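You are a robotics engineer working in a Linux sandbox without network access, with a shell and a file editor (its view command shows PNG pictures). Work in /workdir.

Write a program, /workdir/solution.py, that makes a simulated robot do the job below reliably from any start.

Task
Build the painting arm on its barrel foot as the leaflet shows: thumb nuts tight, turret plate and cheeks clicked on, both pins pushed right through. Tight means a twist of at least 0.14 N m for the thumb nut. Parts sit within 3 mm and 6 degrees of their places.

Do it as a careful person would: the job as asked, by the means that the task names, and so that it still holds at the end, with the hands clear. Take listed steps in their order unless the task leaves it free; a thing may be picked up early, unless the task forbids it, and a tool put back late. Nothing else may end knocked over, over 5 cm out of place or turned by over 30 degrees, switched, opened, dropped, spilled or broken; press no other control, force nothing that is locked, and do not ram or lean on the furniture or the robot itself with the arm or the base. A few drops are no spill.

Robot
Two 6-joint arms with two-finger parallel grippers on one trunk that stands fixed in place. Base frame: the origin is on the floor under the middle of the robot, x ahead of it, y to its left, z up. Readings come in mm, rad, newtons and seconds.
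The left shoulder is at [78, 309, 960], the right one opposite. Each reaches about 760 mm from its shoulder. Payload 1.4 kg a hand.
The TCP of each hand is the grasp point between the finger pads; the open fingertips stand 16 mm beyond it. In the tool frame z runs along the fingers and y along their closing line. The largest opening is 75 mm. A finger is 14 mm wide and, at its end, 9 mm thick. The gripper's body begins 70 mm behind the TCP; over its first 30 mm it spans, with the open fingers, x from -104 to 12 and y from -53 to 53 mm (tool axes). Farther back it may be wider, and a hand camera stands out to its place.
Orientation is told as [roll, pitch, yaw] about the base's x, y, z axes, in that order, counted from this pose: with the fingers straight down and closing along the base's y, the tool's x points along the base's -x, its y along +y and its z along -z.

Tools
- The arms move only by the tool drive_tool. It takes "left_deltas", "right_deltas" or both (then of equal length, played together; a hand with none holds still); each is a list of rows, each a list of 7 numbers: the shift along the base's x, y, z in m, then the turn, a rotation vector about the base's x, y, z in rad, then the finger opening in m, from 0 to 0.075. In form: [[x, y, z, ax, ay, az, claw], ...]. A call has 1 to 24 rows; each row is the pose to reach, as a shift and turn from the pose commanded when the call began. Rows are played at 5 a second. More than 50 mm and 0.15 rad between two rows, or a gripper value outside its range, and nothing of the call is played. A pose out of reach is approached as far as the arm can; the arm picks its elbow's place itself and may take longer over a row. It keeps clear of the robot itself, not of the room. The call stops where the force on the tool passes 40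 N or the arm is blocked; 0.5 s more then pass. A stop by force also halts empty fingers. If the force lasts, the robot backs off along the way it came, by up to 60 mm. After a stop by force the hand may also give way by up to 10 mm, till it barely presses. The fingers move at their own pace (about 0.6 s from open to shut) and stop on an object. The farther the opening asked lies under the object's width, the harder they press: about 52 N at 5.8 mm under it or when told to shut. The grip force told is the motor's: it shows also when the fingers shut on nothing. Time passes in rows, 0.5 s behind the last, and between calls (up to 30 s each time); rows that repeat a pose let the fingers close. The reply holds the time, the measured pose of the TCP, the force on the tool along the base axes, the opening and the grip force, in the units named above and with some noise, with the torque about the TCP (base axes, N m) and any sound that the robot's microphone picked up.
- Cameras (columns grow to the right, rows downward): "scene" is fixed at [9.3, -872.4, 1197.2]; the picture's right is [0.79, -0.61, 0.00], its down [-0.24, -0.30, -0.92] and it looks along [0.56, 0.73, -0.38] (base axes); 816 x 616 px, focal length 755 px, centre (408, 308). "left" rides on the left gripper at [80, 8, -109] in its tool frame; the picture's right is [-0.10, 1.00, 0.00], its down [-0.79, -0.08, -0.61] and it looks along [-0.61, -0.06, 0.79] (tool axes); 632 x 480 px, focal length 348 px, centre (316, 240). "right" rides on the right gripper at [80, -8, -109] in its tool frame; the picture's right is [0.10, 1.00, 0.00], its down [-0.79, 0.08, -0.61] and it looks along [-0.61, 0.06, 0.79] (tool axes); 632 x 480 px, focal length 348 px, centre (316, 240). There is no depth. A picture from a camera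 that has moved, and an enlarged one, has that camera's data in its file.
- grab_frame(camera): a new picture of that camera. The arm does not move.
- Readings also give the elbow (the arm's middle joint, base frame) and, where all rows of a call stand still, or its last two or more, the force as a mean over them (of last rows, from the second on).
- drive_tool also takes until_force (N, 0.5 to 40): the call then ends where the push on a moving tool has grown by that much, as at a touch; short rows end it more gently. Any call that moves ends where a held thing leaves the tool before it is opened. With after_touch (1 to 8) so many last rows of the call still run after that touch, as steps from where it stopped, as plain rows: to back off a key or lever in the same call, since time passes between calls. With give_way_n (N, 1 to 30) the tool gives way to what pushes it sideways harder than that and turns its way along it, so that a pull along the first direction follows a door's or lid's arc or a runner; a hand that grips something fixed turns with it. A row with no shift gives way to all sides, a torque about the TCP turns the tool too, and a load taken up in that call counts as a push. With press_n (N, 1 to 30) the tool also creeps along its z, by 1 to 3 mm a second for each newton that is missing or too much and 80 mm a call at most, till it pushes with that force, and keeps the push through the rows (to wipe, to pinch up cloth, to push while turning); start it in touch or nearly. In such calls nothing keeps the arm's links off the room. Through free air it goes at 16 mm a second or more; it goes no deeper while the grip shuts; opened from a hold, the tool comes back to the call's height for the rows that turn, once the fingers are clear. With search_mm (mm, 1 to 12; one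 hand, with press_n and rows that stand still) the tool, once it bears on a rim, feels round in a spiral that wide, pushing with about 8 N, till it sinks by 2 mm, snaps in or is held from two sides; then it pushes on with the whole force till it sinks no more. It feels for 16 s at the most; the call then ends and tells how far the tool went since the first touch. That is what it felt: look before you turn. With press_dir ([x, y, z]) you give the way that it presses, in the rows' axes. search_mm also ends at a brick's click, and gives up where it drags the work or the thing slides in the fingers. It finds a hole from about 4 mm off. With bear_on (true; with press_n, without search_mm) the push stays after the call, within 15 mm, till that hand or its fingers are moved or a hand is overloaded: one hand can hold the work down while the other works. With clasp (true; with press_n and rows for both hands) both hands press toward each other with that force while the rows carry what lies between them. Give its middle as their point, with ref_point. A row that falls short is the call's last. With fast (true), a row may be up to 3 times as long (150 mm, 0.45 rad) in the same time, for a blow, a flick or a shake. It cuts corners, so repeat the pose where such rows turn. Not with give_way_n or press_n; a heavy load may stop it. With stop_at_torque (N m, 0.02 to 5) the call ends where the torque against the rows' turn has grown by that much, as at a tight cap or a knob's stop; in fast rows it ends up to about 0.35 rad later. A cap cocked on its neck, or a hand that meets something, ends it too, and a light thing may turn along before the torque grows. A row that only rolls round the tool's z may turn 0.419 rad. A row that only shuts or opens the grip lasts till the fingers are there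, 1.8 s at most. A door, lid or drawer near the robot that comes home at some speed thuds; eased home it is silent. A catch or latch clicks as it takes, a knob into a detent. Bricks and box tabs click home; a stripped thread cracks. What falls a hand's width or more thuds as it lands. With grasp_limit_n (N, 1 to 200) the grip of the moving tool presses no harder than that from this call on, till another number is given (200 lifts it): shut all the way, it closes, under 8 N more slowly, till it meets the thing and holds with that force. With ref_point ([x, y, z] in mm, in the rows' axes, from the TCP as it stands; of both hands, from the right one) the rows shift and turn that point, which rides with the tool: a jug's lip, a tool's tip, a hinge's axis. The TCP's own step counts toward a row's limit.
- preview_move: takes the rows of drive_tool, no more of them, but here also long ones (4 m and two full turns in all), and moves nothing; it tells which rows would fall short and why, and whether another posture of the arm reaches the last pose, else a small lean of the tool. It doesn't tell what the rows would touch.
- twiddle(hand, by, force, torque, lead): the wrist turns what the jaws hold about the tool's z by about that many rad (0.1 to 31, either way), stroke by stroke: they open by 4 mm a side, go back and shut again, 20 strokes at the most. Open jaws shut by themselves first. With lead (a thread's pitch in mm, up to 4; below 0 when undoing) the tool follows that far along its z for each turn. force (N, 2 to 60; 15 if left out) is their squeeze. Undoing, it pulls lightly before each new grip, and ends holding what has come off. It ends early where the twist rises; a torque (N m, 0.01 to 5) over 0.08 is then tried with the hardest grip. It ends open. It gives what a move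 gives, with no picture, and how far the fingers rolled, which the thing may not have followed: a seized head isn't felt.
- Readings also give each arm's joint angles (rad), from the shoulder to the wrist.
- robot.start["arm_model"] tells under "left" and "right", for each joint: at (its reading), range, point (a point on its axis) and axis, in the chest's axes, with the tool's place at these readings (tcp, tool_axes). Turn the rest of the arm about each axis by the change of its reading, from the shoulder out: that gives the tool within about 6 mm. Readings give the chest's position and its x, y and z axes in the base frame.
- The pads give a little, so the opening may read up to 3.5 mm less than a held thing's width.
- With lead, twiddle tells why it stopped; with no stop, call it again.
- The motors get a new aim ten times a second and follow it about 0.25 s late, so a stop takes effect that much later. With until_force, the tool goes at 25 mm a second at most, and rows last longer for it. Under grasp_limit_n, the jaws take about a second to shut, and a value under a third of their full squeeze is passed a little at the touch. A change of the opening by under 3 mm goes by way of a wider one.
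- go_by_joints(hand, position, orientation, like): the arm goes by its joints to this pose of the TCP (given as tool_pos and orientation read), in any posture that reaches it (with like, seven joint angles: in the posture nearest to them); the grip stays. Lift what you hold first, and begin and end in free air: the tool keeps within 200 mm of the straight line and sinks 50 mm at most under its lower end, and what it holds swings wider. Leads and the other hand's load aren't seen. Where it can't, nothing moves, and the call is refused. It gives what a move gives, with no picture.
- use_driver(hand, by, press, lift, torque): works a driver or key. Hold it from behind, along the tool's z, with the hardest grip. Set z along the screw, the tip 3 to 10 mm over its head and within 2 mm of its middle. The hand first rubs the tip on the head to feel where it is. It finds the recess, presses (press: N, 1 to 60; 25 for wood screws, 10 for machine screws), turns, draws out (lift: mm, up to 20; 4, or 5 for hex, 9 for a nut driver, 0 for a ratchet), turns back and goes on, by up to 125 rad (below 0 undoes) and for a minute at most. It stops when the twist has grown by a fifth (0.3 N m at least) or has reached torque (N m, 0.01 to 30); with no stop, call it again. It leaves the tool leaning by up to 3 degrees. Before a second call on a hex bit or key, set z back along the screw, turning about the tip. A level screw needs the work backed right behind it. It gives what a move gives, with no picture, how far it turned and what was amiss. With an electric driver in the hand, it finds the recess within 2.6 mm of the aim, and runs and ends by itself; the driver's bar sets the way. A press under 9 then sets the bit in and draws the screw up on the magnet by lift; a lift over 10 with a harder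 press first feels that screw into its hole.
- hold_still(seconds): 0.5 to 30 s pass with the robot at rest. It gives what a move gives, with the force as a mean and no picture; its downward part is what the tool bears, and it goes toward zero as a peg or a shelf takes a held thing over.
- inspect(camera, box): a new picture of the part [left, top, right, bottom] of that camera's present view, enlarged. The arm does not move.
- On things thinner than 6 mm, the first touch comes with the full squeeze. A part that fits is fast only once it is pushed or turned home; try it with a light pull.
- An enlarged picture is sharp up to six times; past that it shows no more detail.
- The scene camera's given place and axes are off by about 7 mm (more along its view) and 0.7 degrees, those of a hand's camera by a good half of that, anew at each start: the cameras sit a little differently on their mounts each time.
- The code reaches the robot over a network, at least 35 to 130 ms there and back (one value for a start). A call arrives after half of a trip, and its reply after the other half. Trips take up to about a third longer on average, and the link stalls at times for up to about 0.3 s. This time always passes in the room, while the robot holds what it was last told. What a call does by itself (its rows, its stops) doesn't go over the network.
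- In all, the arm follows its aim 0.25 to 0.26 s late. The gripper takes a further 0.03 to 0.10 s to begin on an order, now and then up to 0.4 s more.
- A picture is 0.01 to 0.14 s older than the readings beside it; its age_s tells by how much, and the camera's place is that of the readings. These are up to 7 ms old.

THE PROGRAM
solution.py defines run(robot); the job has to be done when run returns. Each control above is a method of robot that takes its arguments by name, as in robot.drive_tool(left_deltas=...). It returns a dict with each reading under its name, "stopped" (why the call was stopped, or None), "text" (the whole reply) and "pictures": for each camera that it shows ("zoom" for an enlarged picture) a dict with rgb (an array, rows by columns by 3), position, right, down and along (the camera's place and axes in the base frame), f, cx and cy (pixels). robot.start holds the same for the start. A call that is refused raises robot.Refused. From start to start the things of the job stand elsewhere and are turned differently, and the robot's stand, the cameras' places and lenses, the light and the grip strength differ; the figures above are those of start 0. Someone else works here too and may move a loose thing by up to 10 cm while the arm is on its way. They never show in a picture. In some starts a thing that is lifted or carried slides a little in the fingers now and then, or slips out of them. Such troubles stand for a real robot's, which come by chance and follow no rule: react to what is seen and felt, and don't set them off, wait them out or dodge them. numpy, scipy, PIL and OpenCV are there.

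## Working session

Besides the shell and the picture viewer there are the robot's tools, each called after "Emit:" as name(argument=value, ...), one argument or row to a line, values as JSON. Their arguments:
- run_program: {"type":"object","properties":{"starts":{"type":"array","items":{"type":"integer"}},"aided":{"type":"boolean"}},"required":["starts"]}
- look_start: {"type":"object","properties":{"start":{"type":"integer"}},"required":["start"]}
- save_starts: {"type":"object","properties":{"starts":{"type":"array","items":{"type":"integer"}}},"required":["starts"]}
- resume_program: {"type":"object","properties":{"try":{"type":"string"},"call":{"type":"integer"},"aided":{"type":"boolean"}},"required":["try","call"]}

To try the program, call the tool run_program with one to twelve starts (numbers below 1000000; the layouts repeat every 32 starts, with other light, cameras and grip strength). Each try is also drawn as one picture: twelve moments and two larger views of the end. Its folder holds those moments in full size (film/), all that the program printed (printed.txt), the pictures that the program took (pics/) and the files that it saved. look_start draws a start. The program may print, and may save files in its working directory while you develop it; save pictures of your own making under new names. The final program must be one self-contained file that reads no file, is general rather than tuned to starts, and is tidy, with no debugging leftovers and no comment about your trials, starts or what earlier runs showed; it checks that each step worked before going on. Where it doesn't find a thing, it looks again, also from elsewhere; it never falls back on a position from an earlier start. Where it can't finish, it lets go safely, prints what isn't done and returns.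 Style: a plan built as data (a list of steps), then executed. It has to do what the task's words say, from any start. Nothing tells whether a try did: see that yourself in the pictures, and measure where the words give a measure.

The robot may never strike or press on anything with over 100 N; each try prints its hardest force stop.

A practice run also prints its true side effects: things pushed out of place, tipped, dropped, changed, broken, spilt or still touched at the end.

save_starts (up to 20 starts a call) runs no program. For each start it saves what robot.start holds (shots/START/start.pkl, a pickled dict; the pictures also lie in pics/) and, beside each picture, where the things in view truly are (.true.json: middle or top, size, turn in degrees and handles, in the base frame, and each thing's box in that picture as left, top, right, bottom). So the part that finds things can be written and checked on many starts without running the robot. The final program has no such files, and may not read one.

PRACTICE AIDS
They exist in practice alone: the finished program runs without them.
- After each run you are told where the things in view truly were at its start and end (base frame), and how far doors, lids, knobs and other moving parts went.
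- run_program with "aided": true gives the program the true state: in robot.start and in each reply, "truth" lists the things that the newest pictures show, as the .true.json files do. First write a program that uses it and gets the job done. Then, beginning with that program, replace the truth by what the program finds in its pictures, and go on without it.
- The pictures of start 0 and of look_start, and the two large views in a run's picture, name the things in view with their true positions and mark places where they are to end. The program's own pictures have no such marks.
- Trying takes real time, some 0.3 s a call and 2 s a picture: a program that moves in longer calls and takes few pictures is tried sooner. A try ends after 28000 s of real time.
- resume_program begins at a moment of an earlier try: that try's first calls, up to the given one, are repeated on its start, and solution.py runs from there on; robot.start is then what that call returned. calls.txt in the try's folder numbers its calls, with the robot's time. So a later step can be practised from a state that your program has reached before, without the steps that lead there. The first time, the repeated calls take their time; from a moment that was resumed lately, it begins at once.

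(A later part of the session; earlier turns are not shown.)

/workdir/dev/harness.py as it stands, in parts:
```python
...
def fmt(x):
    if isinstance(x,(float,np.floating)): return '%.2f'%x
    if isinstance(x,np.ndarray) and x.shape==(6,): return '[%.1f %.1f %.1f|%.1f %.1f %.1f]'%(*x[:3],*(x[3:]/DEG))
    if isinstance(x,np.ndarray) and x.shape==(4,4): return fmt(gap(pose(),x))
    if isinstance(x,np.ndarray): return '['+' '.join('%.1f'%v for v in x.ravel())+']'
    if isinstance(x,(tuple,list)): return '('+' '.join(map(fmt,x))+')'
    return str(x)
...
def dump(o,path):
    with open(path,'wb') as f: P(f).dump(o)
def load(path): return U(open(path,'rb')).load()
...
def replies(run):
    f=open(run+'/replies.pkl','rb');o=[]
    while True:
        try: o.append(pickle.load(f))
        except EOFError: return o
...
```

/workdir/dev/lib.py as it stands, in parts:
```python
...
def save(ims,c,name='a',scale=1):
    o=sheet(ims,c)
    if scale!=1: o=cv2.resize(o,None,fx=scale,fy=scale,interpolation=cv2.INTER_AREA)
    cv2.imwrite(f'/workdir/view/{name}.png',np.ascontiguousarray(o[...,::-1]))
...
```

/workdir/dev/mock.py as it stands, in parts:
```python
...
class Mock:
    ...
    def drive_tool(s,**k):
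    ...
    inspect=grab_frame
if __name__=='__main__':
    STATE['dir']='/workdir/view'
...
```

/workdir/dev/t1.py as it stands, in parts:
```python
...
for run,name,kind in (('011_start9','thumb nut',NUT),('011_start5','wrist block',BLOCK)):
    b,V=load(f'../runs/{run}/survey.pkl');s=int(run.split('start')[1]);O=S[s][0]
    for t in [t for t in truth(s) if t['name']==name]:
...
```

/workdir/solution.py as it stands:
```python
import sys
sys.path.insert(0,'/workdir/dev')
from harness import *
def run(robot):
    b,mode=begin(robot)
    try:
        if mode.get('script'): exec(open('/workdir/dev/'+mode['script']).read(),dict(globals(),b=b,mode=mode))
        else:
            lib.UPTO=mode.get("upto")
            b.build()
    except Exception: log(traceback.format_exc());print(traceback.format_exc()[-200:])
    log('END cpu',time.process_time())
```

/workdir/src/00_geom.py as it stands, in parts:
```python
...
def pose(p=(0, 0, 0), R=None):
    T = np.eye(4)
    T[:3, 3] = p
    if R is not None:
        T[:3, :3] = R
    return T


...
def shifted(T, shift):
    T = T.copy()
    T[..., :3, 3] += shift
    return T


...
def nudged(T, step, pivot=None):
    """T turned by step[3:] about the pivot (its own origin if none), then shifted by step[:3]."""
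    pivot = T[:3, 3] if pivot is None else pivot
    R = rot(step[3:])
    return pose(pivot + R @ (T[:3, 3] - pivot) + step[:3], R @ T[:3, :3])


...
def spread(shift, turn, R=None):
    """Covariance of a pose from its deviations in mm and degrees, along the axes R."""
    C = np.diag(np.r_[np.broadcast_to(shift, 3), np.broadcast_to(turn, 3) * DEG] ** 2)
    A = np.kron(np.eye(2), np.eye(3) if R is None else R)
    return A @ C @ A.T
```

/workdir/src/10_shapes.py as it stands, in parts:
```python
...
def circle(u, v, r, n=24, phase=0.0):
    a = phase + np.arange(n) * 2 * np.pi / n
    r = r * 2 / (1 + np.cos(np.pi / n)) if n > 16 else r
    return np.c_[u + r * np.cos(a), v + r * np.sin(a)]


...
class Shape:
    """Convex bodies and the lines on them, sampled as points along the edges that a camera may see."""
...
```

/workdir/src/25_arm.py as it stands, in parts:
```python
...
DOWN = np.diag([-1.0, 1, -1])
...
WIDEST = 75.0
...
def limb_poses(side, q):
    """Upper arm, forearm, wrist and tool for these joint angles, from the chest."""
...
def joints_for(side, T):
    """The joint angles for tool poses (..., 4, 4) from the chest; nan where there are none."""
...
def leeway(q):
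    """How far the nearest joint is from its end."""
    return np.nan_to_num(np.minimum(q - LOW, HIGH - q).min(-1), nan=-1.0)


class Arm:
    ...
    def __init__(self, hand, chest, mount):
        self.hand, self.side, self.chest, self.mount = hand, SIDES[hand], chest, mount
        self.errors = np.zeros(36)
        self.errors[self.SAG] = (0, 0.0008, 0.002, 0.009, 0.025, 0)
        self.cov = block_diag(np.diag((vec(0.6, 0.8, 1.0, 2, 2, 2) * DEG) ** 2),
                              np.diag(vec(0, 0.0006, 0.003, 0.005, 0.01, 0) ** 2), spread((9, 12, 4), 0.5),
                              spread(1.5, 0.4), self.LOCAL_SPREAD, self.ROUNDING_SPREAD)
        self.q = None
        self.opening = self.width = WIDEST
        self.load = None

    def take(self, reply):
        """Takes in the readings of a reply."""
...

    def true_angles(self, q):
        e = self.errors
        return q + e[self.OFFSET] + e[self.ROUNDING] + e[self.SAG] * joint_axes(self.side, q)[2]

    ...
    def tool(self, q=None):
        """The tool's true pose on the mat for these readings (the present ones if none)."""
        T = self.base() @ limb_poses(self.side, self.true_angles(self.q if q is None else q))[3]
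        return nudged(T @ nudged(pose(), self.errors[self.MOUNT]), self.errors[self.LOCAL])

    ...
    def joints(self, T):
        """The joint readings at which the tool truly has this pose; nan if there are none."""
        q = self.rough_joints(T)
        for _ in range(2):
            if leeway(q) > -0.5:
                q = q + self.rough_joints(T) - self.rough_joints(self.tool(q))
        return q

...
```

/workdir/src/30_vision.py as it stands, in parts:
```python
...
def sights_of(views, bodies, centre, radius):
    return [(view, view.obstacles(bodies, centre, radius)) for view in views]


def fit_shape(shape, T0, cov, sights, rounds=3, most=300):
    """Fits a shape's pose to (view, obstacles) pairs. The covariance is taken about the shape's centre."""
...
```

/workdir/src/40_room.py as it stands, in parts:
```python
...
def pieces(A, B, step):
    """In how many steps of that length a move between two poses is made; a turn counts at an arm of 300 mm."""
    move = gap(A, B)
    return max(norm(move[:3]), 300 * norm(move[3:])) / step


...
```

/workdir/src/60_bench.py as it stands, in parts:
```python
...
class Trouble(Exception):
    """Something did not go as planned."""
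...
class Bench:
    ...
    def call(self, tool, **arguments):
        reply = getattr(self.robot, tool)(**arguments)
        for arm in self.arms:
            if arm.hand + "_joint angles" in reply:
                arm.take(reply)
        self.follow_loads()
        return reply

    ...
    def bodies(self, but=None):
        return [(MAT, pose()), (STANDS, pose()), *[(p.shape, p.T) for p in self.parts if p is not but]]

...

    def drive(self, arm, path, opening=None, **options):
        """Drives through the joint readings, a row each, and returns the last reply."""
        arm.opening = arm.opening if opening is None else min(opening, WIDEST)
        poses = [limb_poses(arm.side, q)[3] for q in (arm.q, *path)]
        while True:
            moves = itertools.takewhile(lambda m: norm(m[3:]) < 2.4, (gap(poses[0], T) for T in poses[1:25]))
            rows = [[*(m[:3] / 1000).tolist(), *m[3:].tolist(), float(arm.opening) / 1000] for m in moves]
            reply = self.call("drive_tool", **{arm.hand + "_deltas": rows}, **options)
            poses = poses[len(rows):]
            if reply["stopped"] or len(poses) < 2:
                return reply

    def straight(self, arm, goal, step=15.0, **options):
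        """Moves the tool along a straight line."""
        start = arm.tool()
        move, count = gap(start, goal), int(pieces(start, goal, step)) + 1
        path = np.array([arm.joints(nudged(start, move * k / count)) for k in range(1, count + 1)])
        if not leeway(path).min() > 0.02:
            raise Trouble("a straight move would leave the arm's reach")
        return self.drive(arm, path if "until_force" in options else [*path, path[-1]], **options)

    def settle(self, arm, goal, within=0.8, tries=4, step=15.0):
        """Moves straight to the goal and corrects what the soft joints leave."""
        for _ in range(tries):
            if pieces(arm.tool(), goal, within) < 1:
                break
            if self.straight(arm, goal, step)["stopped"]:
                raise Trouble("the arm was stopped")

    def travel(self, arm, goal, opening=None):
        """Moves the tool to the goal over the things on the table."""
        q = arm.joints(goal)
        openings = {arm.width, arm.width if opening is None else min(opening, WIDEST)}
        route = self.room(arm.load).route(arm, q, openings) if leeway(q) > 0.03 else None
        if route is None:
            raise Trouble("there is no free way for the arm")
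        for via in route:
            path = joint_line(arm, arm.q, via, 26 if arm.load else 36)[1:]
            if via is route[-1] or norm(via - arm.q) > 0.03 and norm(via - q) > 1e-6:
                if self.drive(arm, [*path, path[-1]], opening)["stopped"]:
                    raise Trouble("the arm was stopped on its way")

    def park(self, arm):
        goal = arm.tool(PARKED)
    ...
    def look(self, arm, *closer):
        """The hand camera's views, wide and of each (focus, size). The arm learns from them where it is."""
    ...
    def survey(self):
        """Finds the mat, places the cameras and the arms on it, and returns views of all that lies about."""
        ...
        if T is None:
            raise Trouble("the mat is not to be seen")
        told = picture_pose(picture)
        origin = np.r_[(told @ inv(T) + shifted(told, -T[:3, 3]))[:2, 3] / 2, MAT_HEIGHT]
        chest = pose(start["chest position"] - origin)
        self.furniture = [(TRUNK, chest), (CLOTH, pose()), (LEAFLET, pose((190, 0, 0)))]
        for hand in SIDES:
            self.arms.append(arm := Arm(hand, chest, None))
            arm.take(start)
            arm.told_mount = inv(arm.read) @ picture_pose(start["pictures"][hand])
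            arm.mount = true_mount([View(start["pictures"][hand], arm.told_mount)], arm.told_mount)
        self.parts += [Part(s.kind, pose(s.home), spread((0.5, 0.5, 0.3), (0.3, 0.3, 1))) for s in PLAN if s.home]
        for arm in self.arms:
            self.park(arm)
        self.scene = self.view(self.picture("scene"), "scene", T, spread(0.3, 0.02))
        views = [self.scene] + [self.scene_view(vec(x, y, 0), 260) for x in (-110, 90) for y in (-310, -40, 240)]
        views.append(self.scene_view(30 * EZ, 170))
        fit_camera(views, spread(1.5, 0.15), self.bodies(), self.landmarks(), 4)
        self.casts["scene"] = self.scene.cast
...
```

```bash
cd /workdir; sed -n '/CHECKPOINT/,$p' runs/012_start1/log.txt | grep -v ' look \|BARREL' | cut -c1-175 | head -120
```

```text
68 CHECKPOINT battery cpu 33
68 plan right 0.84 17 None [-120.3 -40.6 50.9|-144.6 97.0 12.1]
76 refit BATTERY ((0.59 [-0.1 0.2 -0.1|0.3 0.2 0.4]) (0.59 [-0.1 0.2 -0.1|0.3 0.2 0.4])) 400.60 (0.05 0.11)
82 at grasp [0.8 -0.5 0.7|0.1 -0.2 -0.1] [-0.3 -0.1 0.8]
83 closed 17 15.60 [1.0 -0.3 1.2|0.0 -0.2 -0.1] [1.1 0.7 2.0]
87 refit BATTERY ((0.55 [-0.0 -0.6 0.2|-0.7 0.2 -0.1])) 207.56 (0.24 0.22)
88 lifted 15.60 [-1.4 -0.1 -0.7|-0.4 0.6 0.2]
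88 CHECKPOINT held cpu 35
93 refit BATTERY ((0.49 [0.4 0.3 -0.1|0.2 -0.4 0.0]) (0.49 [0.4 0.3 -0.1|0.2 -0.5 0.0])) 289.46 (0.05 0.18)
93 MISS [-0.2 -0.2 -44.6|-0.3 0.8 -0.0] [-0.4 -0.7 0.4]
98 refit BATTERY ((0.48 [0.2 -0.1 0.0|-0.2 -0.2 -0.1]) (0.48 [0.2 -0.1 0.1|-0.2 -0.3 -0.1])) 280.47 (0.05 0.18)
98 MISS [-0.0 0.2 -28.5|0.3 0.3 -0.0] [2.0 1.3 -0.3]
99 pushed [0.2 -0.4 1.4|0.4 -0.1 0.2] [0.9 -0.3 0.3]
102 refit BATTERY ((0.58 [0.2 -0.1 0.1|0.0 -0.3 0.0]) (0.58 [0.2 -0.1 0.1|0.0 -0.3 0.0])) 192.99 (0.10 0.28)
102 MISS [0.2 -0.0 1.3|0.4 0.2 0.1] [0.9 -0.3 0.3]
107 refit BATTERY ((0.48 [-0.5 0.4 -0.7|-0.1 -0.1 0.4]) (0.65 [0.8 0.9 -1.9|0.3 -0.5 0.5])) 315.64 (0.09 0.24)
107 PLACED battery [0.1 -0.3 5.9|-0.1 0.3 -0.2]
107 CHECKPOINT base servo cpu 38
107 plan left 0.80 20 None [-175.8 181.1 48.5|-40.2 175.4 -0.4]
116 refit SERVO ((0.43 [-0.0 0.0 0.2|0.1 0.0 -0.1]) (0.45 [-0.1 0.3 0.3|0.5 0.2 -0.1])) 340.07 (0.05 0.17)
119 at grasp [-0.4 -0.4 0.7|0.1 -0.1 -0.1] [-0.5 0.4 -0.5]
120 closed 20 18.80 [-1.3 -0.2 0.4|0.1 0.0 -0.2] [-0.5 -0.1 -0.3]
124 refit SERVO ((0.38 [1.5 -0.6 -0.1|-1.6 -1.4 -0.7])) 206.80 (0.21 0.23)
125 lifted 18.80 [0.3 0.6 0.2|2.0 -0.6 0.7]
125 CHECKPOINT held cpu 40
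133 refit SERVO ((0.37 [0.1 0.4 1.1|-0.5 -0.4 0.4]) (0.37 [0.1 0.4 1.1|-0.5 -0.3 0.3])) 287.10 (0.06 0.13)
133 MISS [-1.7 -0.6 -42.8|0.5 0.3 -0.6] [-0.2 0.3 0.1]
140 refit SERVO ((0.35 [-0.0 -0.2 -0.0|-0.1 0.1 -0.2]) (0.35 [-0.0 -0.2 -0.0|-0.1 0.1 -0.1])) 273.66 (0.06 0.13)
140 MISS [1.9 -0.3 -28.2|0.0 -0.4 0.3] [3.5 -2.3 -0.4]
147 refit SERVO ((0.34 [-0.0 0.1 0.1|-0.1 0.0 -0.1]) (0.34 [-0.0 0.1 0.1|-0.1 0.0 -0.1])) 269.57 (0.06 0.12)
147 MISS [0.6 -0.8 -29.9|-0.2 -0.0 0.3] [-1.6 1.2 -1.1]
154 refit SERVO ((0.37 [0.2 -0.1 -0.0|-0.0 -0.2 0.1]) (0.37 [0.2 -0.1 -0.0|0.0 -0.2 0.1])) 291.05 (0.06 0.12)
154 MISS [1.1 -0.9 -30.4|-0.3 0.1 -0.1] [1.2 -0.8 -0.3]
155   > drive_tool {'until_force': 7.0} STOP stopped in row 9 (left hand): the force on the tool changed by as much as was asked; the commanded pose now lies on the row's line
155 pushed [-0.1 -0.3 -1.4|-0.1 0.0 0.0] [-3.3 2.5 -0.1]
160 refit SERVO ((0.37 [-0.1 0.4 -0.6|1.1 -0.1 0.4]) (0.37 [-0.0 0.4 -0.6|1.1 -0.1 0.5])) 250.22 (0.07 0.23)
160 MISS [0.0 -0.1 -1.1|-1.1 0.2 -0.3] [-3.2 2.5 -0.4]
167 refit SERVO ((0.25 [-0.1 2.0 -0.0|0.9 0.3 -0.1]) (0.37 [-0.2 0.8 -1.0|-1.3 0.2 -0.0])) 292.82 (0.06 0.19)
167 PLACED base servo [-0.1 -0.2 -0.3|0.1 0.0 -0.2]
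167 CHECKPOINT far spacer cpu 46
167 plan left 1.86 15 None [-199.6 19.2 9.5|-3.3 -169.9 -0.7]
175 refit SPACER ((0.57 [-0.1 0.1 -0.0|1.0 1.0 -0.7]) (0.57 [-0.1 0.2 -0.0|1.2 1.1 -0.9])) 188.84 (0.05 1.59)
180 at grasp [0.1 0.5 -1.8|0.4 -0.1 -0.1] [3.9 1.3 15.4]
181 closed 15 13.90 [0.2 3.9 -1.6|0.8 -0.1 -0.4] [2.9 -0.5 14.4]
185 refit SPACER ((0.47 [0.5 -0.2 -0.4|-0.7 -1.7 -0.1])) 70.52 (0.30 0.89)
186 lifted 13.90 [-0.1 0.1 3.3|0.6 -1.8 0.2]
186 CHECKPOINT held cpu 48
192 refit SPACER ((0.60 [-0.3 -0.2 0.4|-0.0 0.0 -0.4]) (0.60 [-0.3 -0.2 0.4|-0.1 0.0 -0.7])) 126.24 (0.05 1.20)
192 MISS [2.5 -0.3 -43.0|0.0 -0.1 0.2] [0.8 0.9 1.1]
199 refit SPACER ((0.64 [0.1 0.0 -0.1|0.0 -0.1 -0.5]) (0.64 [0.1 0.0 -0.1|0.0 -0.1 -0.6])) 132.59 (0.05 1.32)
199 MISS [0.3 0.6 -31.1|-0.2 -0.3 0.4] [1.4 -0.7 0.4]
206 refit SPACER ((0.61 [-0.0 -0.1 0.0|0.0 0.0 -0.4]) (0.61 [-0.0 -0.1 0.0|0.0 0.0 -0.5])) 127.25 (0.05 1.39)
206 MISS [-0.2 0.9 -32.6|0.0 0.2 0.5] [2.8 -1.0 -0.8]
213 refit SPACER ((0.61 [-0.1 -0.1 0.1|-0.0 0.1 -0.4]) (0.61 [-0.1 -0.1 0.1|-0.0 0.1 -0.5])) 128.20 (0.05 1.45)
213 MISS [-1.2 1.2 -36.0|0.2 0.3 0.3] [-2.8 1.1 -0.3]
214 pushed [0.7 0.9 0.7|0.9 -0.2 -0.2] [2.2 1.3 4.5]
219 refit SPACER ((0.48 [0.1 0.3 0.2|0.8 0.1 0.0]) (0.50 [-0.1 0.6 0.2|2.4 0.8 0.1])) 88.39 (0.07 1.89)
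219 MISS [0.5 -0.3 -0.5|-1.4 -1.0 -0.3] [2.4 -0.6 4.1]
224 refit SPACER ((0.46 [-0.0 0.4 -1.0|0.4 0.5 0.1]) (0.45 [-0.0 0.4 -1.0|0.4 0.7 0.2])) 133.92 (0.05 1.52)
224 PLACED far spacer [0.6 -0.2 -0.3|-1.7 -1.4 -0.3]
224 CHECKPOINT near spacer cpu 53
224 plan left 1.94 15 None [147.0 139.3 9.0|2.2 159.6 -0.4]
230 refit SPACER ((0.57 [0.0 -0.2 -0.2|0.0 0.4 -2.1]) (0.57 [0.0 -0.2 -0.2|0.0 0.4 -2.3])) 237.67 (0.06 1.69)
237 at grasp [-0.5 -0.4 1.3|0.1 0.2 -0.1] [5.0 -1.5 0.9]
238 closed 15 13.60 [-0.2 0.0 1.4|-0.1 0.2 -0.1] [2.2 -0.5 0.2]
240 refit SPACER ((0.25 [0.2 0.1 0.1|0.3 -0.6 -0.0])) 36.49 (0.31 0.95)
241 lifted 13.60 [-0.9 0.1 -1.0|-0.3 -0.4 0.1]
241 CHECKPOINT held cpu 55
247 refit SPACER ((0.48 [-0.4 -0.2 0.2|-0.1 1.7 -0.1]) (0.49 [-0.5 -0.2 0.1|0.3 2.7 -0.2])) 97.31 (0.09 1.40)
247 MISS [-0.0 0.6 -46.9|0.2 -1.2 -0.1] [-0.8 -0.4 1.3]
254 refit SPACER ((0.52 [0.1 0.3 -0.0|0.0 0.1 0.0]) (0.52 [0.1 0.3 -0.0|0.0 0.1 0.1])) 102.37 (0.07 1.72)
254 MISS [-0.3 -2.2 -30.2|0.1 -0.0 -0.1] [-0.2 0.5 -0.6]
261 refit SPACER ((0.53 [-0.0 -0.1 0.1|0.1 -0.1 0.4]) (0.53 [-0.0 -0.1 0.1|0.0 -0.2 0.5])) 106.30 (0.08 1.95)
261 MISS [-0.8 1.2 -35.4|-0.0 0.2 -0.2] [-1.3 1.6 -0.2]
266 refit SPACER ((0.52 [-0.2 -0.3 -0.0|-0.1 -0.0 0.3]) (0.52 [-0.2 -0.3 -0.0|-0.1 -0.0 0.4])) 104.23 (0.07 2.09)
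266 MISS [0.5 1.0 -33.4|0.1 -0.0 -0.5] [-1.8 0.0 -0.1]
267   > drive_tool {'until_force': 7.0} STOP stopped in row 7 (left hand): the force on the tool changed by as much as was asked; the commanded pose now lies on the row's line
267 pushed [-0.4 -0.1 -16.1|-0.1 0.1 -0.3] [-0.5 1.2 1.0]
270 refit SPACER ((0.63 [0.1 0.1 -0.0|-0.2 0.1 -0.3]) (0.63 [0.1 0.1 -0.0|-0.2 0.0 -0.3])) 117.98 (0.07 2.08)
270 MISS [-0.2 0.5 -16.2|0.1 0.0 0.1] [-0.5 1.2 1.0]
277 refit SPACER ((0.52 [-0.0 0.0 -0.1|0.2 0.0 0.7]) (0.52 [-0.0 0.0 -0.1|0.2 0.0 0.8])) 105.28 (0.08 2.13)
277 MISS [0.2 0.2 -32.5|-0.1 -0.0 -0.6] [-0.1 -0.0 -0.9]
278 pushed [-0.2 -0.3 -1.2|0.2 0.3 -0.4] [-0.4 0.1 0.8]
283 refit SPACER ((0.58 [-0.1 0.0 0.2|-0.0 -0.0 -0.1]) (0.58 [-0.1 0.0 0.2|-0.0 -0.0 -0.1])) 97.20 (0.09 2.30)
283 MISS [0.3 0.4 -1.9|0.2 0.3 -0.3] [-0.3 0.2 0.8]
288 refit SPACER ((0.54 [0.1 -0.0 -0.1|0.1 -0.1 1.1]) (0.54 [0.1 0.0 -0.1|0.1 -0.2 1.1])) 108.79 (0.08 2.22)
288 MISS [-1.4 0.9 -36.3|-0.2 0.0 -0.9] [-2.3 1.5 -0.8]
293 refit SPACER ((0.50 [0.1 0.0 -0.1|-0.2 0.1 0.2]) (0.51 [0.1 0.0 -0.1|-0.3 0.1 0.2])) 102.60 (0.08 2.17)
293 MISS [1.1 -0.2 -29.8|0.1 -0.2 -0.1] [0.5 -1.0 -0.1]
298 refit SPACER ((0.50 [0.3 -0.1 -0.2|-0.6 -0.1 -0.8]) (0.51 [0.3 -0.1 -0.2|-0.8 -0.1 -0.8])) 102.69 (0.08 2.12)
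298 MISS [1.3 -1.1 -32.4|0.8 -0.1 1.1] [2.0 -2.2 -0.1]
299   > drive_tool {'until_force': 7.0} STOP stopped in row 4 (left hand): the force on the tool changed by as much as was asked; the commanded pose now lies on the row's line
299 pushed [1.1 -0.8 -30.0|0.7 0.2 1.2] [0.3 -0.2 2.3]
302 refit SPACER ((0.53 [-0.2 0.3 0.3|0.4 0.1 0.2]) (0.53 [-0.2 0.3 0.3|0.4 0.1 0.2])) 106.80 (0.08 2.12)
302 MISS [0.8 -1.7 -30.0|0.2 0.3 0.7] [0.3 -0.2 2.3]
302 Traceback (most recent call last):
  File "solution.py", line 10, in run
    b.build()
    ~~~~~~~^^
  File "/workdir/src/70_build.py", line 137, in build
    self.fit(step)
    ~~~~~~~~^^^^^^
  File "/workdir/src/70_build.py", line 122, in fit
    self.insert(move.arm, step)
    ~~~~~~~~~~~^^^^^^^^^^^^^^^^
  File "/workdir/src/70_build.py", line 104, in insert
    raise Trouble("it would not go in")
lib.Trouble: it would not go in

302 END cpu 61.91
```

```bash
cd /workdir/dev; cat > t_aim.py <<'E'
from harness import *
R=replies('../runs/'+sys.argv[1]);h=sys.argv[2];side=SIDES[h];lo,hi=int(sys.argv[3]),int(sys.argv[4]);aim=None
def rd(r): return limb_poses(side,np.delete(r[h+'_joint angles'],2))[3]
for n,name,k,r in R:
    if h+'_joint angles' not in r: continue
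    T=rd(r);q=np.delete(r[h+'_joint angles'],2)
    if aim is None: aim=T
    rows=k.get(h+'_deltas');d=np.zeros(6)
    if rows:
        d=np.r_[np.array(rows[-1][:3])*1e3,rows[-1][3:6]];aim=nudged(aim,d)
        if r['stopped']: aim=T
    if lo<=n<=hi: print(n,name[:5],'%.1f'%r['time_s'],len(rows or []),'cmd',fmt(d[:3]),'read-aim',fmt(gap(aim,T)[:3]),'dq mrad',((q-joints_for(side,aim))*1e3).round().astype(int),'STOP' if r['stopped'] else '')
E
python t_aim.py 012_start1 left 186 266
```

```text
186 drive 213.2 4 cmd [0.1 0.0 20.2] read-aim [-0.2 -1.1 -1.8] dq mrad [ 0  4  2 -8 -4  8] 
187 drive 214.7 3 cmd [0.2 0.0 30.2] read-aim [-0.0 -1.2 -2.0] dq mrad [ 1  5  1 -8 -3  9] 
188 drive 218.6 17 cmd [225.9 -11.2 118.4] read-aim [0.9 -0.4 0.5] dq mrad [  2   6 -14   6   7  -2] 
189 drive 220.0 4 cmd [15.1 -9.5 -62.4] read-aim [0.1 0.5 0.9] dq mrad [ 1 -6  6 -3  6  5] 
193 drive 221.9 2 cmd [2.5 -0.4 -10.0] read-aim [-0.2 0.1 0.6] dq mrad [ 2  2 -8  8  5  1] 
194 drive 222.8 2 cmd [0.2 0.4 0.4] read-aim [-0.8 -1.2 -0.6] dq mrad [  4  10 -19  16   5   3] 
196 hold_ 223.9 0 cmd [0.0 0.0 0.0] read-aim [-0.8 -1.2 -0.6] dq mrad [  4  10 -19  16   5   3] 
200 drive 225.7 2 cmd [0.3 0.7 1.9] read-aim [-0.5 -1.0 -3.2] dq mrad [  4  12 -12   7   5   3] 
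201 drive 226.7 2 cmd [-0.2 0.1 2.4] read-aim [0.0 -1.2 -3.9] dq mrad [ 4 11 -8  0  6  2] 
203 hold_ 227.8 0 cmd [0.0 0.0 0.0] read-aim [0.0 -1.2 -3.2] dq mrad [ 4  9 -7  0  6  2] 
207 drive 229.5 2 cmd [-0.1 0.9 0.4] read-aim [-1.3 -1.5 -3.3] dq mrad [ 6  5  2 -2  7  4] 
208 drive 230.4 2 cmd [1.1 0.1 -0.1] read-aim [0.3 -1.4 -0.8] dq mrad [ 5  2 -3 -1  8  6] 
210 hold_ 231.6 0 cmd [0.0 0.0 0.0] read-aim [0.3 -1.4 -0.8] dq mrad [ 5  2 -3 -1  8  6] 
214 drive 235.1 10 cmd [-0.9 1.0 -39.1] read-aim [-0.7 -2.6 1.7] dq mrad [  3  -6   8  -7 -10   6] 
216 hold_ 236.2 0 cmd [0.0 0.0 0.0] read-aim [-0.7 -2.6 1.7] dq mrad [  3  -6   8  -7 -10   6] 
220 drive 238.8 1 cmd [0.0 0.0 0.0] read-aim [-0.6 -3.0 2.9] dq mrad [  3  -8   8  -7 -12   5] 
221 drive 240.4 5 cmd [1.9 7.6 34.2] read-aim [-0.1 -1.5 -2.8] dq mrad [  2   2   9 -11  -3  12] 
225 drive 242.8 2 cmd [-0.2 0.2 30.0] read-aim [-0.8 -2.0 -3.3] dq mrad [  4  -1  14 -13   0   8] 
226 drive 246.1 14 cmd [84.2 130.7 -43.9] read-aim [-1.8 -2.0 0.0] dq mrad [ 3 -5  8  0  0 14] 
227 drive 247.1 2 cmd [0.9 0.1 -3.4] read-aim [-2.9 -1.1 -1.9] dq mrad [ 2 -9 23 -9 -2 10] 
231 drive 249.2 5 cmd [13.2 -0.7 -51.9] read-aim [-1.1 0.1 1.0] dq mrad [ 0 -6  7  2  3 13] 
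232 drive 250.2 2 cmd [-1.8 -2.0 -2.9] read-aim [-0.2 -0.8 -0.4] dq mrad [ 3  1 -1  1  8 10] 
233 drive 251.1 2 cmd [-0.9 0.9 1.4] read-aim [-0.6 -0.8 -2.4] dq mrad [ 4  3  3 -4 10  7] 
234 drive 252.1 2 cmd [0.4 -0.0 2.0] read-aim [-0.6 0.2 -3.1] dq mrad [ 1  3  5 -6  5  4] 
235 drive 253.6 4 cmd [8.1 -1.5 -21.8] read-aim [0.1 0.0 1.9] dq mrad [  0 -11  16  -9   1   3] 
236 drive 254.6 2 cmd [-0.7 -0.0 -5.1] read-aim [0.8 -1.1 0.7] dq mrad [ 1 -2  3 -5 -2  1] 
237 drive 255.5 2 cmd [-0.7 1.1 1.3] read-aim [1.3 -0.7 -0.7] dq mrad [  0  -4  11 -16  -3   2] 
238 drive 256.5 1 cmd [0.0 0.0 0.0] read-aim [1.0 -1.1 -0.7] dq mrad [  2  -4  11 -15   1   2] 
241 drive 258.2 4 cmd [-0.1 0.1 20.0] read-aim [-0.1 -0.9 -2.6] dq mrad [  2   1   9 -11   1   2] 
242 drive 259.6 3 cmd [-0.3 0.1 30.0] read-aim [0.2 -2.2 -3.4] dq mrad [  4  12 -10  -1   1   2] 
243 drive 262.6 12 cmd [-192.0 -137.7 82.6] read-aim [-0.6 -1.2 -3.3] dq mrad [ 3  5  6 -9  1  5] 
244 drive 263.7 3 cmd [0.9 -1.1 -30.3] read-aim [0.0 -0.7 0.9] dq mrad [ 1 -3  2 -2  2  9] 
248 drive 265.5 2 cmd [-0.3 0.4 -14.1] read-aim [-0.2 -1.0 0.2] dq mrad [ 2  1 -2  1  1  6] 
249 drive 266.4 2 cmd [0.1 -0.0 0.9] read-aim [-0.8 -1.1 -1.4] dq mrad [  2  -2   9 -11  -2   3] 
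251 hold_ 267.5 0 cmd [0.0 0.0 0.0] read-aim [-0.8 -1.1 -1.4] dq mrad [  2  -2   9 -11  -2   3] 
255 drive 269.3 2 cmd [-0.4 -2.1 2.8] read-aim [0.3 0.4 -2.2] dq mrad [ -2  -2  13 -17  -2   1] 
256 drive 270.3 2 cmd [-0.9 -0.7 0.4] read-aim [0.7 -0.7 -0.4] dq mrad [ 0 -1  4 -9 -2 -1] 
258 hold_ 271.4 0 cmd [0.0 0.0 0.0] read-aim [0.7 -0.7 -0.4] dq mrad [ 0 -1  4 -9 -2 -1] 
262 drive 273.1 2 cmd [-0.7 1.2 -2.4] read-aim [-0.5 -0.4 -0.4] dq mrad [ 2  0  3 -2  2  4] 
263 drive 274.1 2 cmd [1.5 -0.3 0.2] read-aim [-0.2 0.1 -0.1] dq mrad [0 0 0 2 2 7] 
```

```bash
cd /workdir/dev; cat > t_aim2.py <<'E'
from harness import *
def series(run,h):
    R=replies('../runs/'+run);side=SIDES[h];aim=None;o=[]
    for n,name,k,r in R:
        if h+'_joint angles' not in r: continue
        q=np.delete(r[h+'_joint angles'],2);T=limb_poses(side,q)[3]
        if aim is None: aim=T;pa=pq=q
        rows=k.get(h+'_deltas')
        if rows:
            aim=nudged(aim,np.r_[np.array(rows[-1][:3])*1e3,rows[-1][3:6]])
            if r['stopped']: aim=T
        a=joints_for(side,aim);o.append((n,name,bool(rows),a-pa,q-pq,pq-pa,q-a,r['stopped']));pa,pq=a,q
    return o
if __name__=='__main__':
    import matplotlib;matplotlib.use('Agg')
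E
cat > t1.py <<'E'
from t_aim2 import *
o=[x for x in series('012_start1','left') if x[2] and not x[7] and x[0]>107 and x[0]<266]
im=np.full((600,1200,3),255,np.uint8)
for j in range(6):
  for row in (0,1):
    x0,y0=j*200+100,row*300+150;cv2.line(im,(x0-95,y0),(x0+95,y0),(180,180,180));cv2.line(im,(x0,y0-140),(x0,y0+140),(180,180,180))
    for x in o:
        d=x[3][j]*1e3
        if row==0: p=(np.sign(d)*np.log1p(abs(d))*14,x[6][j]*1e3*5)
        elif abs(d)<30: p=(d*3,x[4][j]*1e3*3)
        else: continue
        cv2.circle(im,(int(x0+p[0]),int(y0-p[1])),2,(255,0,0) if norm(x[3])<.05 else (0,0,255),-1)
save([im],1)
E
python t1.py
```

```text
(no output)
```

View /workdir/view/a.png

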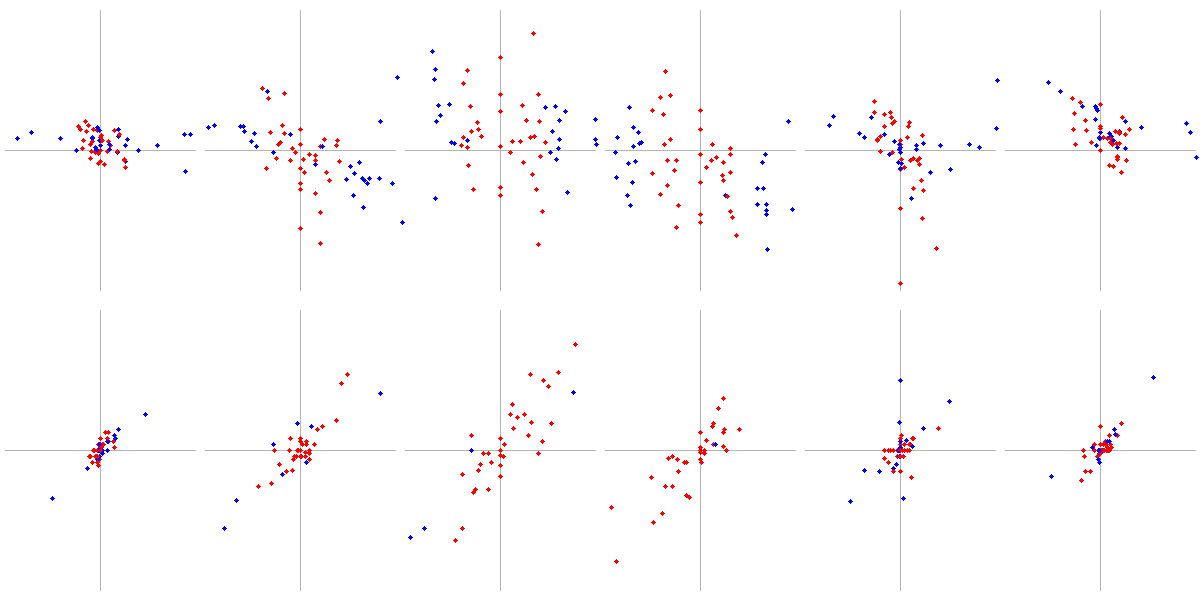

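```bash
cd /workdir/dev; cat > s_stair.py <<'E'
r=b.robot;h='left';side=-1
def Q(x): return np.delete(x[h+'_joint angles'],2)
aim=Q(r.start);res=[]
def go(path,tag,reps=2):
    global aim
    T0=limb_poses(side,aim)[3];rows=[]
    for q in list(path)+[path[-1]]*reps:
        m=gap(T0,limb_poses(side,q)[3]);rows.append([*(m[:3]/1e3).tolist(),*m[3:].tolist(),.075])
    x=r.drive_tool(left_deltas=rows);aim=path[-1];res.append((tag,aim.copy(),Q(x),x[h+'_tool_pos']))
def hold():
    x=r.hold_still(seconds=1);res.append(('hold',aim.copy(),Q(x),x[h+'_tool_pos']))
go(np.linspace(aim,vec(.55,.75,1.0,1.1,1.57,0),16)[1:],'go');hold()
for j in (0,1,2,3,4):
    for s in [1]*6+[-1]*9+[1]*3: go([aim+s*.003*np.eye(6)[j]],'j%d'%j)
    hold()
for ax in (2,0):
    for s in [1]*7+[-1]*10+[1]*3: go([joints_for(side,shifted(limb_poses(side,aim)[3],s*.6*np.eye(3)[ax]))],'c%d'%ax)
    hold()
T=limb_poses(side,aim)[3]
for k in range(10):
    off=vec(0,0,12)+(RANDOM.normal(size=3)*4 if k>4 else 0)
    go([joints_for(side,shifted(T,off))],'up');go([joints_for(side,shifted(T,off*s)) for s in (.75,.5,.25,0)],'down')
pickle.dump(res,open('res.pkl','wb'))
E
echo '{"script":"s_stair.py"}' > mode.json; sed -i "s/dict(globals(),b=b,mode=mode))/{**globals(),'b':b,'mode':mode})/" ../solution.py
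```

```text
(no output)
```

Emit:
run_program(
  starts=[1],
)

```text
start 1: the program ran to its end; ended at 197 s after 159 calls; force stops 0; side effects: none; picture: runs/013_start1/film.png
truly, at the start (base frame, mm): base servo middle [286.0, 227.0, 782.0], turned 26.0 degrees; battery middle [339.0, 6.0, 776.0], turned 22.0 degrees; spacer middle [612.0, 184.0, 746.0], turned 121.0 degrees; spacer middle [258.0, 64.0, 746.0], turned -40.0 degrees; bridge plate middle [425.0, 170.0, 762.0], turned -90.0 degrees; bearing ring middle [430.0, 250.0, 763.0], turned -90.0 degrees; upper link middle [540.0, -275.0, 809.0], turned -90.0 degrees; forearm middle [609.0, -69.0, 754.0], turned 154.0 degrees; shoulder pin middle [346.0, -85.0, 767.0], turned -90.0 degrees; elbow pin middle [340.0, -145.0, 767.0], turned -90.0 degrees; wrist block middle [618.0, 105.0, 751.0], turned -133.0 degrees; wrist servo middle [381.0, -183.0, 767.0], turned -42.0 degrees; pink wrist brush middle [380.0, -265.0, 799.0], turned -90.0 degrees; thumb nut middle [365.0, 250.0, 758.0], turned 142.0 degrees; thumb nut middle [426.0, 427.0, 746.0], turned 127.0 degrees; turret plate middle [530.0, 232.0, 765.0], turned -90.0 degrees
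truly, at the end (base frame, mm): base servo middle [286.0, 227.0, 782.0], turned 26.0 degrees; battery middle [339.0, 6.0, 776.0], turned 22.0 degrees; spacer middle [612.0, 184.0, 746.0], turned 121.0 degrees; spacer middle [258.0, 64.0, 746.0], turned -40.0 degrees; bridge plate middle [425.0, 170.0, 762.0], turned -90.0 degrees; bearing ring middle [430.0, 250.0, 763.0], turned -90.0 degrees; upper link middle [540.0, -275.0, 809.0], turned -90.0 degrees; forearm middle [609.0, -69.0, 754.0], turned 154.0 degrees; shoulder pin middle [346.0, -85.0, 767.0], turned -90.0 degrees; elbow pin middle [340.0, -145.0, 767.0], turned -90.0 degrees; wrist block middle [618.0, 105.0, 751.0], turned -133.0 degrees; wrist servo middle [381.0, -183.0, 767.0], turned -42.0 degrees; pink wrist brush middle [380.0, -265.0, 799.0], turned -90.0 degrees; thumb nut middle [365.0, 250.0, 758.0], turned 142.0 degrees; thumb nut middle [426.0, 427.0, 746.0], turned 127.0 degrees; turret plate middle [530.0, 232.0, 765.0], turned -90.0 degrees
```

```bash
cd /workdir/dev; cat > t1.py <<'E'
from harness import *
res=pickle.load(open(sorted(glob.glob('../runs/*/res.pkl'))[-1],'rb'))
for j in range(5):
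    X=[x for x in res if x[0]=='j%d'%j];a0=X[0][1][j]-.003
    print('j',j,'aim ',np.array([(x[1][j]-a0)*1e3 for x in X]).round().astype(int));print('    read',np.array([(x[2][j]-a0)*1e3 for x in X]).round().astype(int))
    print('    others',np.ptp([x[2]*1e3 for x in X],axis=0))
for t in ('c2','c0'):
    X=[x for x in res if x[0]==t];print(t)
    for j in (1,2,3): print('  aim ',np.array([(x[1][j]-X[0][1][j])*1e3 for x in X]).round().astype(int));print('  read',np.array([(x[2][j]-X[0][1][j])*1e3 for x in X]).round().astype(int))
for x in res:
    if x[0] in('down','hold'): print(x[0],((x[2]-x[1])*1e3).round().astype(int),fmt(gap(limb_poses(-1,x[1])[3],limb_poses(-1,x[2])[3])))
E
python t1.py
```

```text
j 0 aim  [ 3  6  9 12 15 18 15 12  9  6  3  0 -3 -6 -9 -6 -3  0]
    read [  0   2   3   9  10  15  14  12  10   7   2   0  -4  -7 -11  -7  -5  -2]
    others [26.  5. 15.  6.  0.  5.]
j 1 aim  [ 3  6  9 12 15 18 15 12  9  6  3  0 -3 -6 -9 -6 -3  0]
    read [ 0  0  0  0 11 11 13 13 11 11  2  4  4  4  2  0  0  0]
    others [ 4. 13. 35. 25.  4.  2.]
j 2 aim  [ 3  6  9 12 15 18 15 12  9  6  3  0 -3 -6 -9 -6 -3  0]
    read [  5   5   2  14  16  21  21   7   5   2  -7  -7  -3  -3 -12  -5  -2  -2]
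    others [ 4.  5. 33.  9.  2.  2.]
j 3 aim  [ 3  6  9 12 15 18 15 12  9  6  3  0 -3 -6 -9 -6 -3  0]
    read [  5   3   1   7   7   7   7  10  10   8   8  10  -2  -7  -7 -13  -2  -4]
    others [ 2.  7. 22. 23.  4.  2.]
j 4 aim  [ 3  6  9 12 15 18 15 12  9  6  3  0 -3 -6 -9 -6 -3  0]
    read [-1  3  3  6 11 11 11 11 10 10  6  6  3  3 -1 -1 -1  1]
    others [ 4.  7. 17.  5. 12.  2.]
c2
  aim  [ 0  0  0  1  1  1  1  1  1  1  0  0  0  0  0 -1 -1 -1  0  0]
  read [4 4 4 4 4 4 4 4 4 6 4 4 4 4 4 4 2 4 4 4]
  aim  [  0  -3  -6  -8 -11 -14 -17 -14 -11  -8  -6  -3   0   3   5   8  11   8   5   3]
  read [  0  -9 -11 -16 -16 -16 -16 -16 -20 -20  -9  -9 -11  -2   0   1   5   5   5  -4]
  aim  [  0   3   5   8  10  13  15  13  10   8   5   3   0  -3  -5  -8 -10  -8  -5  -3]
  read [-2  4  4  9  9  9  9  9 11 11  9  9  9  5  2  2 -2  0 -2  0]
c0
  aim  [  0   3   6   9  11  14  17  14  11   9   6   3   0  -3  -6  -8 -11  -8  -6  -3]
  read [ 1  1  4 10 10 10 17 17 17 17 17 13 10  4  3  3 -1 -1 -1 -1]
  aim  [  0  -5 -10 -15 -20 -25 -30 -25 -20 -15 -10  -5   0   5  10  14  19  14  10   5]
  read [ -2  -4 -12 -23 -23 -23 -32 -26 -25 -26 -25 -19 -11  -4  -2  -2   9   9   7   5]
  aim  [ 0  2  4  6  8 10 12 10  8  6  4  2  0 -2 -4 -6 -8 -6 -4 -2]
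  read [ 1  1  5  8  8  8 13 13 13 13 13 13 10  8  8  8  3  3  3  3]
hold [-2 -6 11 -2 -1  3] [-1.2 1.5 -0.3|0.0 0.2 0.3]
hold [-2 -1 -2  0 -1  0] [0.8 0.4 1.0|-0.1 -0.1 0.1]
hold [ 0  0  0  1 -1 -2] [-0.2 0.1 -0.0|0.0 0.1 -0.1]
hold [ 0  0 -2  0 -1 -2] [0.3 -0.3 0.6|-0.1 -0.1 -0.1]
hold [ 0  0  4 -4 -1  0] [-0.0 -0.2 -1.0|-0.0 0.0 -0.0]
hold [-2  4 -3  1  1 -2] [0.9 0.9 -1.0|0.1 0.1 0.0]
hold [ 0  4 -7  3  1 -2] [0.8 -0.2 0.0|0.1 -0.0 -0.1]
hold [ 0  2  0  5  1 -2] [-1.0 0.9 -1.0|0.3 0.3 -0.1]
down [ 0  2 -3  8  1 -2] [-1.0 0.9 -0.3|0.3 0.3 -0.1]
down [ 0  4 -7  8  1 -2] [-0.3 0.5 -0.1|0.2 0.2 -0.1]
down [ -2   6 -12  12   1  -2] [0.3 1.2 0.3|0.3 0.2 0.0]
down [ -2   6 -12  12   1  -2] [0.3 1.2 0.3|0.3 0.2 0.0]
down [ -2   6 -12  12   1  -2] [0.3 1.2 0.3|0.3 0.2 0.0]
down [ 0  7 -7  8  1 -2] [-0.4 0.5 -1.5|0.3 0.3 -0.1]
down [  0   2 -12  12   1  -2] [-0.1 0.4 2.1|0.1 0.1 -0.1]
down [  0   4 -12  14   1   0] [-0.6 0.6 1.1|0.2 0.3 0.0]
down [ -2   9 -14  12   1  -5] [0.7 1.2 -0.6|0.3 0.3 -0.1]
down [-2  0 -7 10 -1 -5] [-0.2 1.3 1.7|0.1 0.1 -0.2]
```

```bash
cd /workdir; python dev/t_aim.py 2>/dev/null; cd dev; python t_aim.py 012_start1 left 176 186 | cut -c1-120; cat > ov.py <<'E'
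import sys,glob,cv2,numpy as np
run=sorted(glob.glob('/workdir/runs/%s*'%sys.argv[1]))[0];ims=[]
for a in sys.argv[2:]:
    n,_,ks=a.partition(':')
    for f in sorted(glob.glob(run+'/ov/%04d_*'%int(n))):
        if not ks or f[-5] in ks: ims.append(cv2.resize(cv2.imread(f),(500,380),interpolation=cv2.INTER_AREA))
c=min(len(ims),3 if len(ims)!=4 else 2)
while len(ims)%c: ims.append(ims[0]*0)
cv2.imwrite('/workdir/view/a.png',np.vstack([np.hstack(ims[i:i+c]) for i in range(0,len(ims),c)]))
E
python ov.py 012 175:01 185:01 140:01
```

```text
176 drive 205.0 5 cmd [-6.7 -1.1 -54.4] read-aim [0.7 0.2 -0.2] dq mrad [  0  -7   9 -11   3   0] 
177 drive 205.9 2 cmd [-0.4 0.5 -0.8] read-aim [-0.3 -0.9 -0.4] dq mrad [  4  -6   9 -12   3   4] 
178 drive 207.5 4 cmd [-3.8 1.7 -23.4] read-aim [-0.1 -1.9 3.0] dq mrad [ 4 -9 -1  3 -1  4] 
179 drive 208.4 2 cmd [-0.1 1.0 -3.4] read-aim [0.3 -3.1 5.5] dq mrad [ -1 -12  -5  11 -14   2] 
180 drive 209.4 2 cmd [-0.4 1.2 -2.6] read-aim [0.3 -3.6 7.3] dq mrad [ -2 -19  -2  11 -20   1] 
181 drive 210.3 1 cmd [0.0 0.0 0.0] read-aim [0.1 -7.0 7.1] dq mrad [  2 -16  -7   8 -27   9] 
183 hold_ 211.4 0 cmd [0.0 0.0 0.0] read-aim [0.1 -7.0 7.1] dq mrad [  2 -16  -7   8 -27   9] 
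186 drive 213.2 4 cmd [0.1 0.0 20.2] read-aim [-0.2 -1.1 -1.8] dq mrad [ 0  4  2 -8 -4  8] 
```

View /workdir/view/a.png

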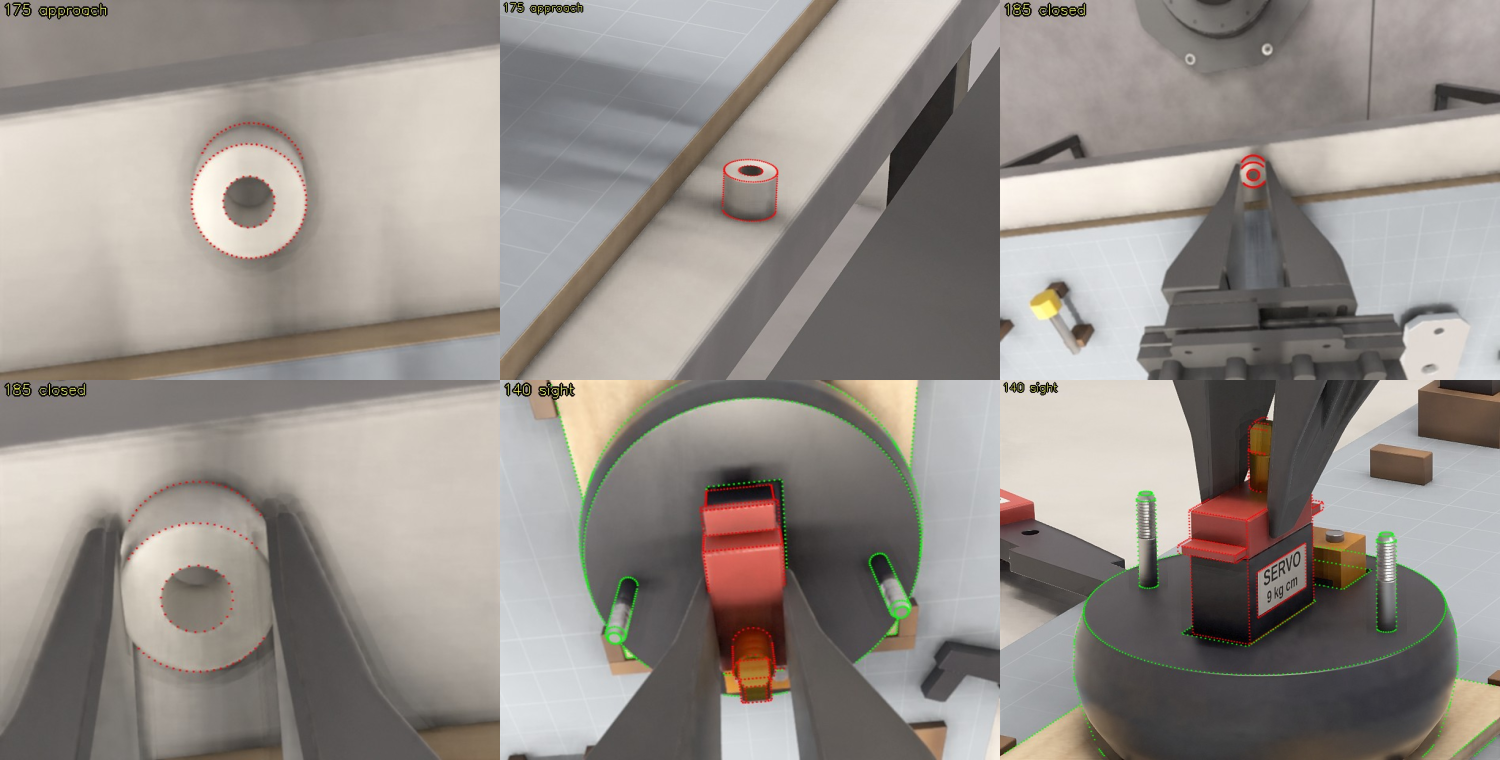

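```bash
cd /workdir; python - <<'E'
p='src/60_bench.py';s=open(p).read()
a=s.index('    def drive(');b=s.index('    def travel(')
s=s[:a]+'''    def drive(self, arm, path, opening=None, **options):
        """Drives through the joint readings, a row each, and returns the last reply. No path: only the fingers move."""
        arm.opening = arm.opening if opening is None else min(opening, WIDEST)
        poses = [limb_poses(arm.side, q)[3] for q in path] or [arm.aim]
        while poses:
            moves = itertools.takewhile(lambda m: norm(m[3:]) < 2.4, (gap(arm.aim, T) for T in poses[:24]))
            rows = [[*(m[:3] / 1000).tolist(), *m[3:].tolist(), float(arm.opening) / 1000] for m in moves]
            reply = self.call("drive_tool", **{arm.hand + "_deltas": rows}, **options)
            arm.aim, poses = poses[len(rows) - 1], poses[len(rows):]
            if reply["stopped"] or "press_n" in options:
                arm.forget_aim()
                break
        return reply

    def straight(self, arm, goal, step=15.0, **options):
        """Moves the tool along a straight line."""
        start = arm.aimed()
        move, count = gap(start, goal), int(pieces(start, goal, step)) + 1
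        path = np.array([arm.joints(nudged(start, move * k / count)) for k in range(1, count + 1)])
        if not leeway(path).min() > 0.02:
            raise Trouble("a straight move would leave the arm's reach")
        return self.drive(arm, path if options else [*path, path[-1], path[-1]], **options)

    def glide(self, arm, goal, step=12.0):
        """A straight move through free air."""
        if self.straight(arm, goal, step)["stopped"]:
            raise Trouble("the arm was stopped")
        arm.check_aim()

'''+s[b:]
s=s.replace('''                    raise Trouble("the arm was stopped on its way")
''','''                    raise Trouble("the arm was stopped on its way")
                arm.check_aim()
''')
open(p,'w').write(s)
p='src/25_arm.py';s=open(p).read()
s=s.replace('''        self.q = None
''','''        self.q = self.aim = None
        self.aim_checks = 0
''')
s=s.replace('''    def true_angles(self, q):''','''    def forget_aim(self):
        """Takes the commanded pose (from the chest) to be the one that is read."""
        self.aim, self.aim_checks = limb_poses(self.side, self.q)[3], 1

    def check_aim(self):
        """In free air the readings scatter about the commanded pose."""
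        self.aim_checks = min(self.aim_checks + 1, 6)
        self.aim = nudged(self.aim, gap(self.aim, limb_poses(self.side, self.q)[3]) / self.aim_checks)

    def aimed(self):
        """The true pose that the tool is commanded to."""
        return self.tool(joints_for(self.side, self.aim))

    def true_angles(self, q):''')
s=s.replace('''        e = self.errors
        return q + e[self.OFFSET] + e[self.ROUNDING] + e[self.SAG]''','''        e = self.errors
        return q + e[self.OFFSET] + e[self.ROUNDING] * (q is self.q) + e[self.SAG]''')
open(p,'w').write(s)
p='src/60_bench.py';s=open(p).read()
s=s.replace('''            arm.take(start)
''','''            arm.take(start)
            arm.forget_aim()
''');open(p,'w').write(s)
E
cat > dev/s_finger.py <<'E'
V=b.survey();arm=b.arms[0];b.furniture=b.furniture[1:]
EDGE=Shape([box(-215,0,-300,100,-40,-12)],step=3)
y0=-130
def probe(R,xs,tag,opening):
    for x in xs:
        T=pose((x,y0,22),R)
        if norm(gap(arm.tool(),T)[3:])>.1: b.travel(arm,shifted(T,50*EZ),opening)
        b.glide(arm,T)
        r=b.straight(arm,shifted(T,-72*EZ),5,until_force=5)
        v=b.look(arm)[0];P=arm.tool()
        f=fit_shape(EDGE,pose(),spread((4,.01,.01),.01),sights_of([v],b.bodies(),vec(-215,y0,-12),200))
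        e=put(inv(P),vec(-215+f.T[0,3],y0,-12))
        log('PROBE',tag,bool(r['stopped']),'edge in tool',e,'width',arm.width,'edge',f.T[0,3],f.score,'F',arm.force,P)
        b.glide(arm,T)
probe(DOWN,[-215-d for d in (9,12,16,21,27,35,45)],'back',20)
probe(rz(np.pi/2)@DOWN,[-215-10-d for d in (3,5,7,9,12,16)],'outer',20)
E
echo '{"script":"s_finger.py"}' > dev/mode.json
```

```text
(no output)
```

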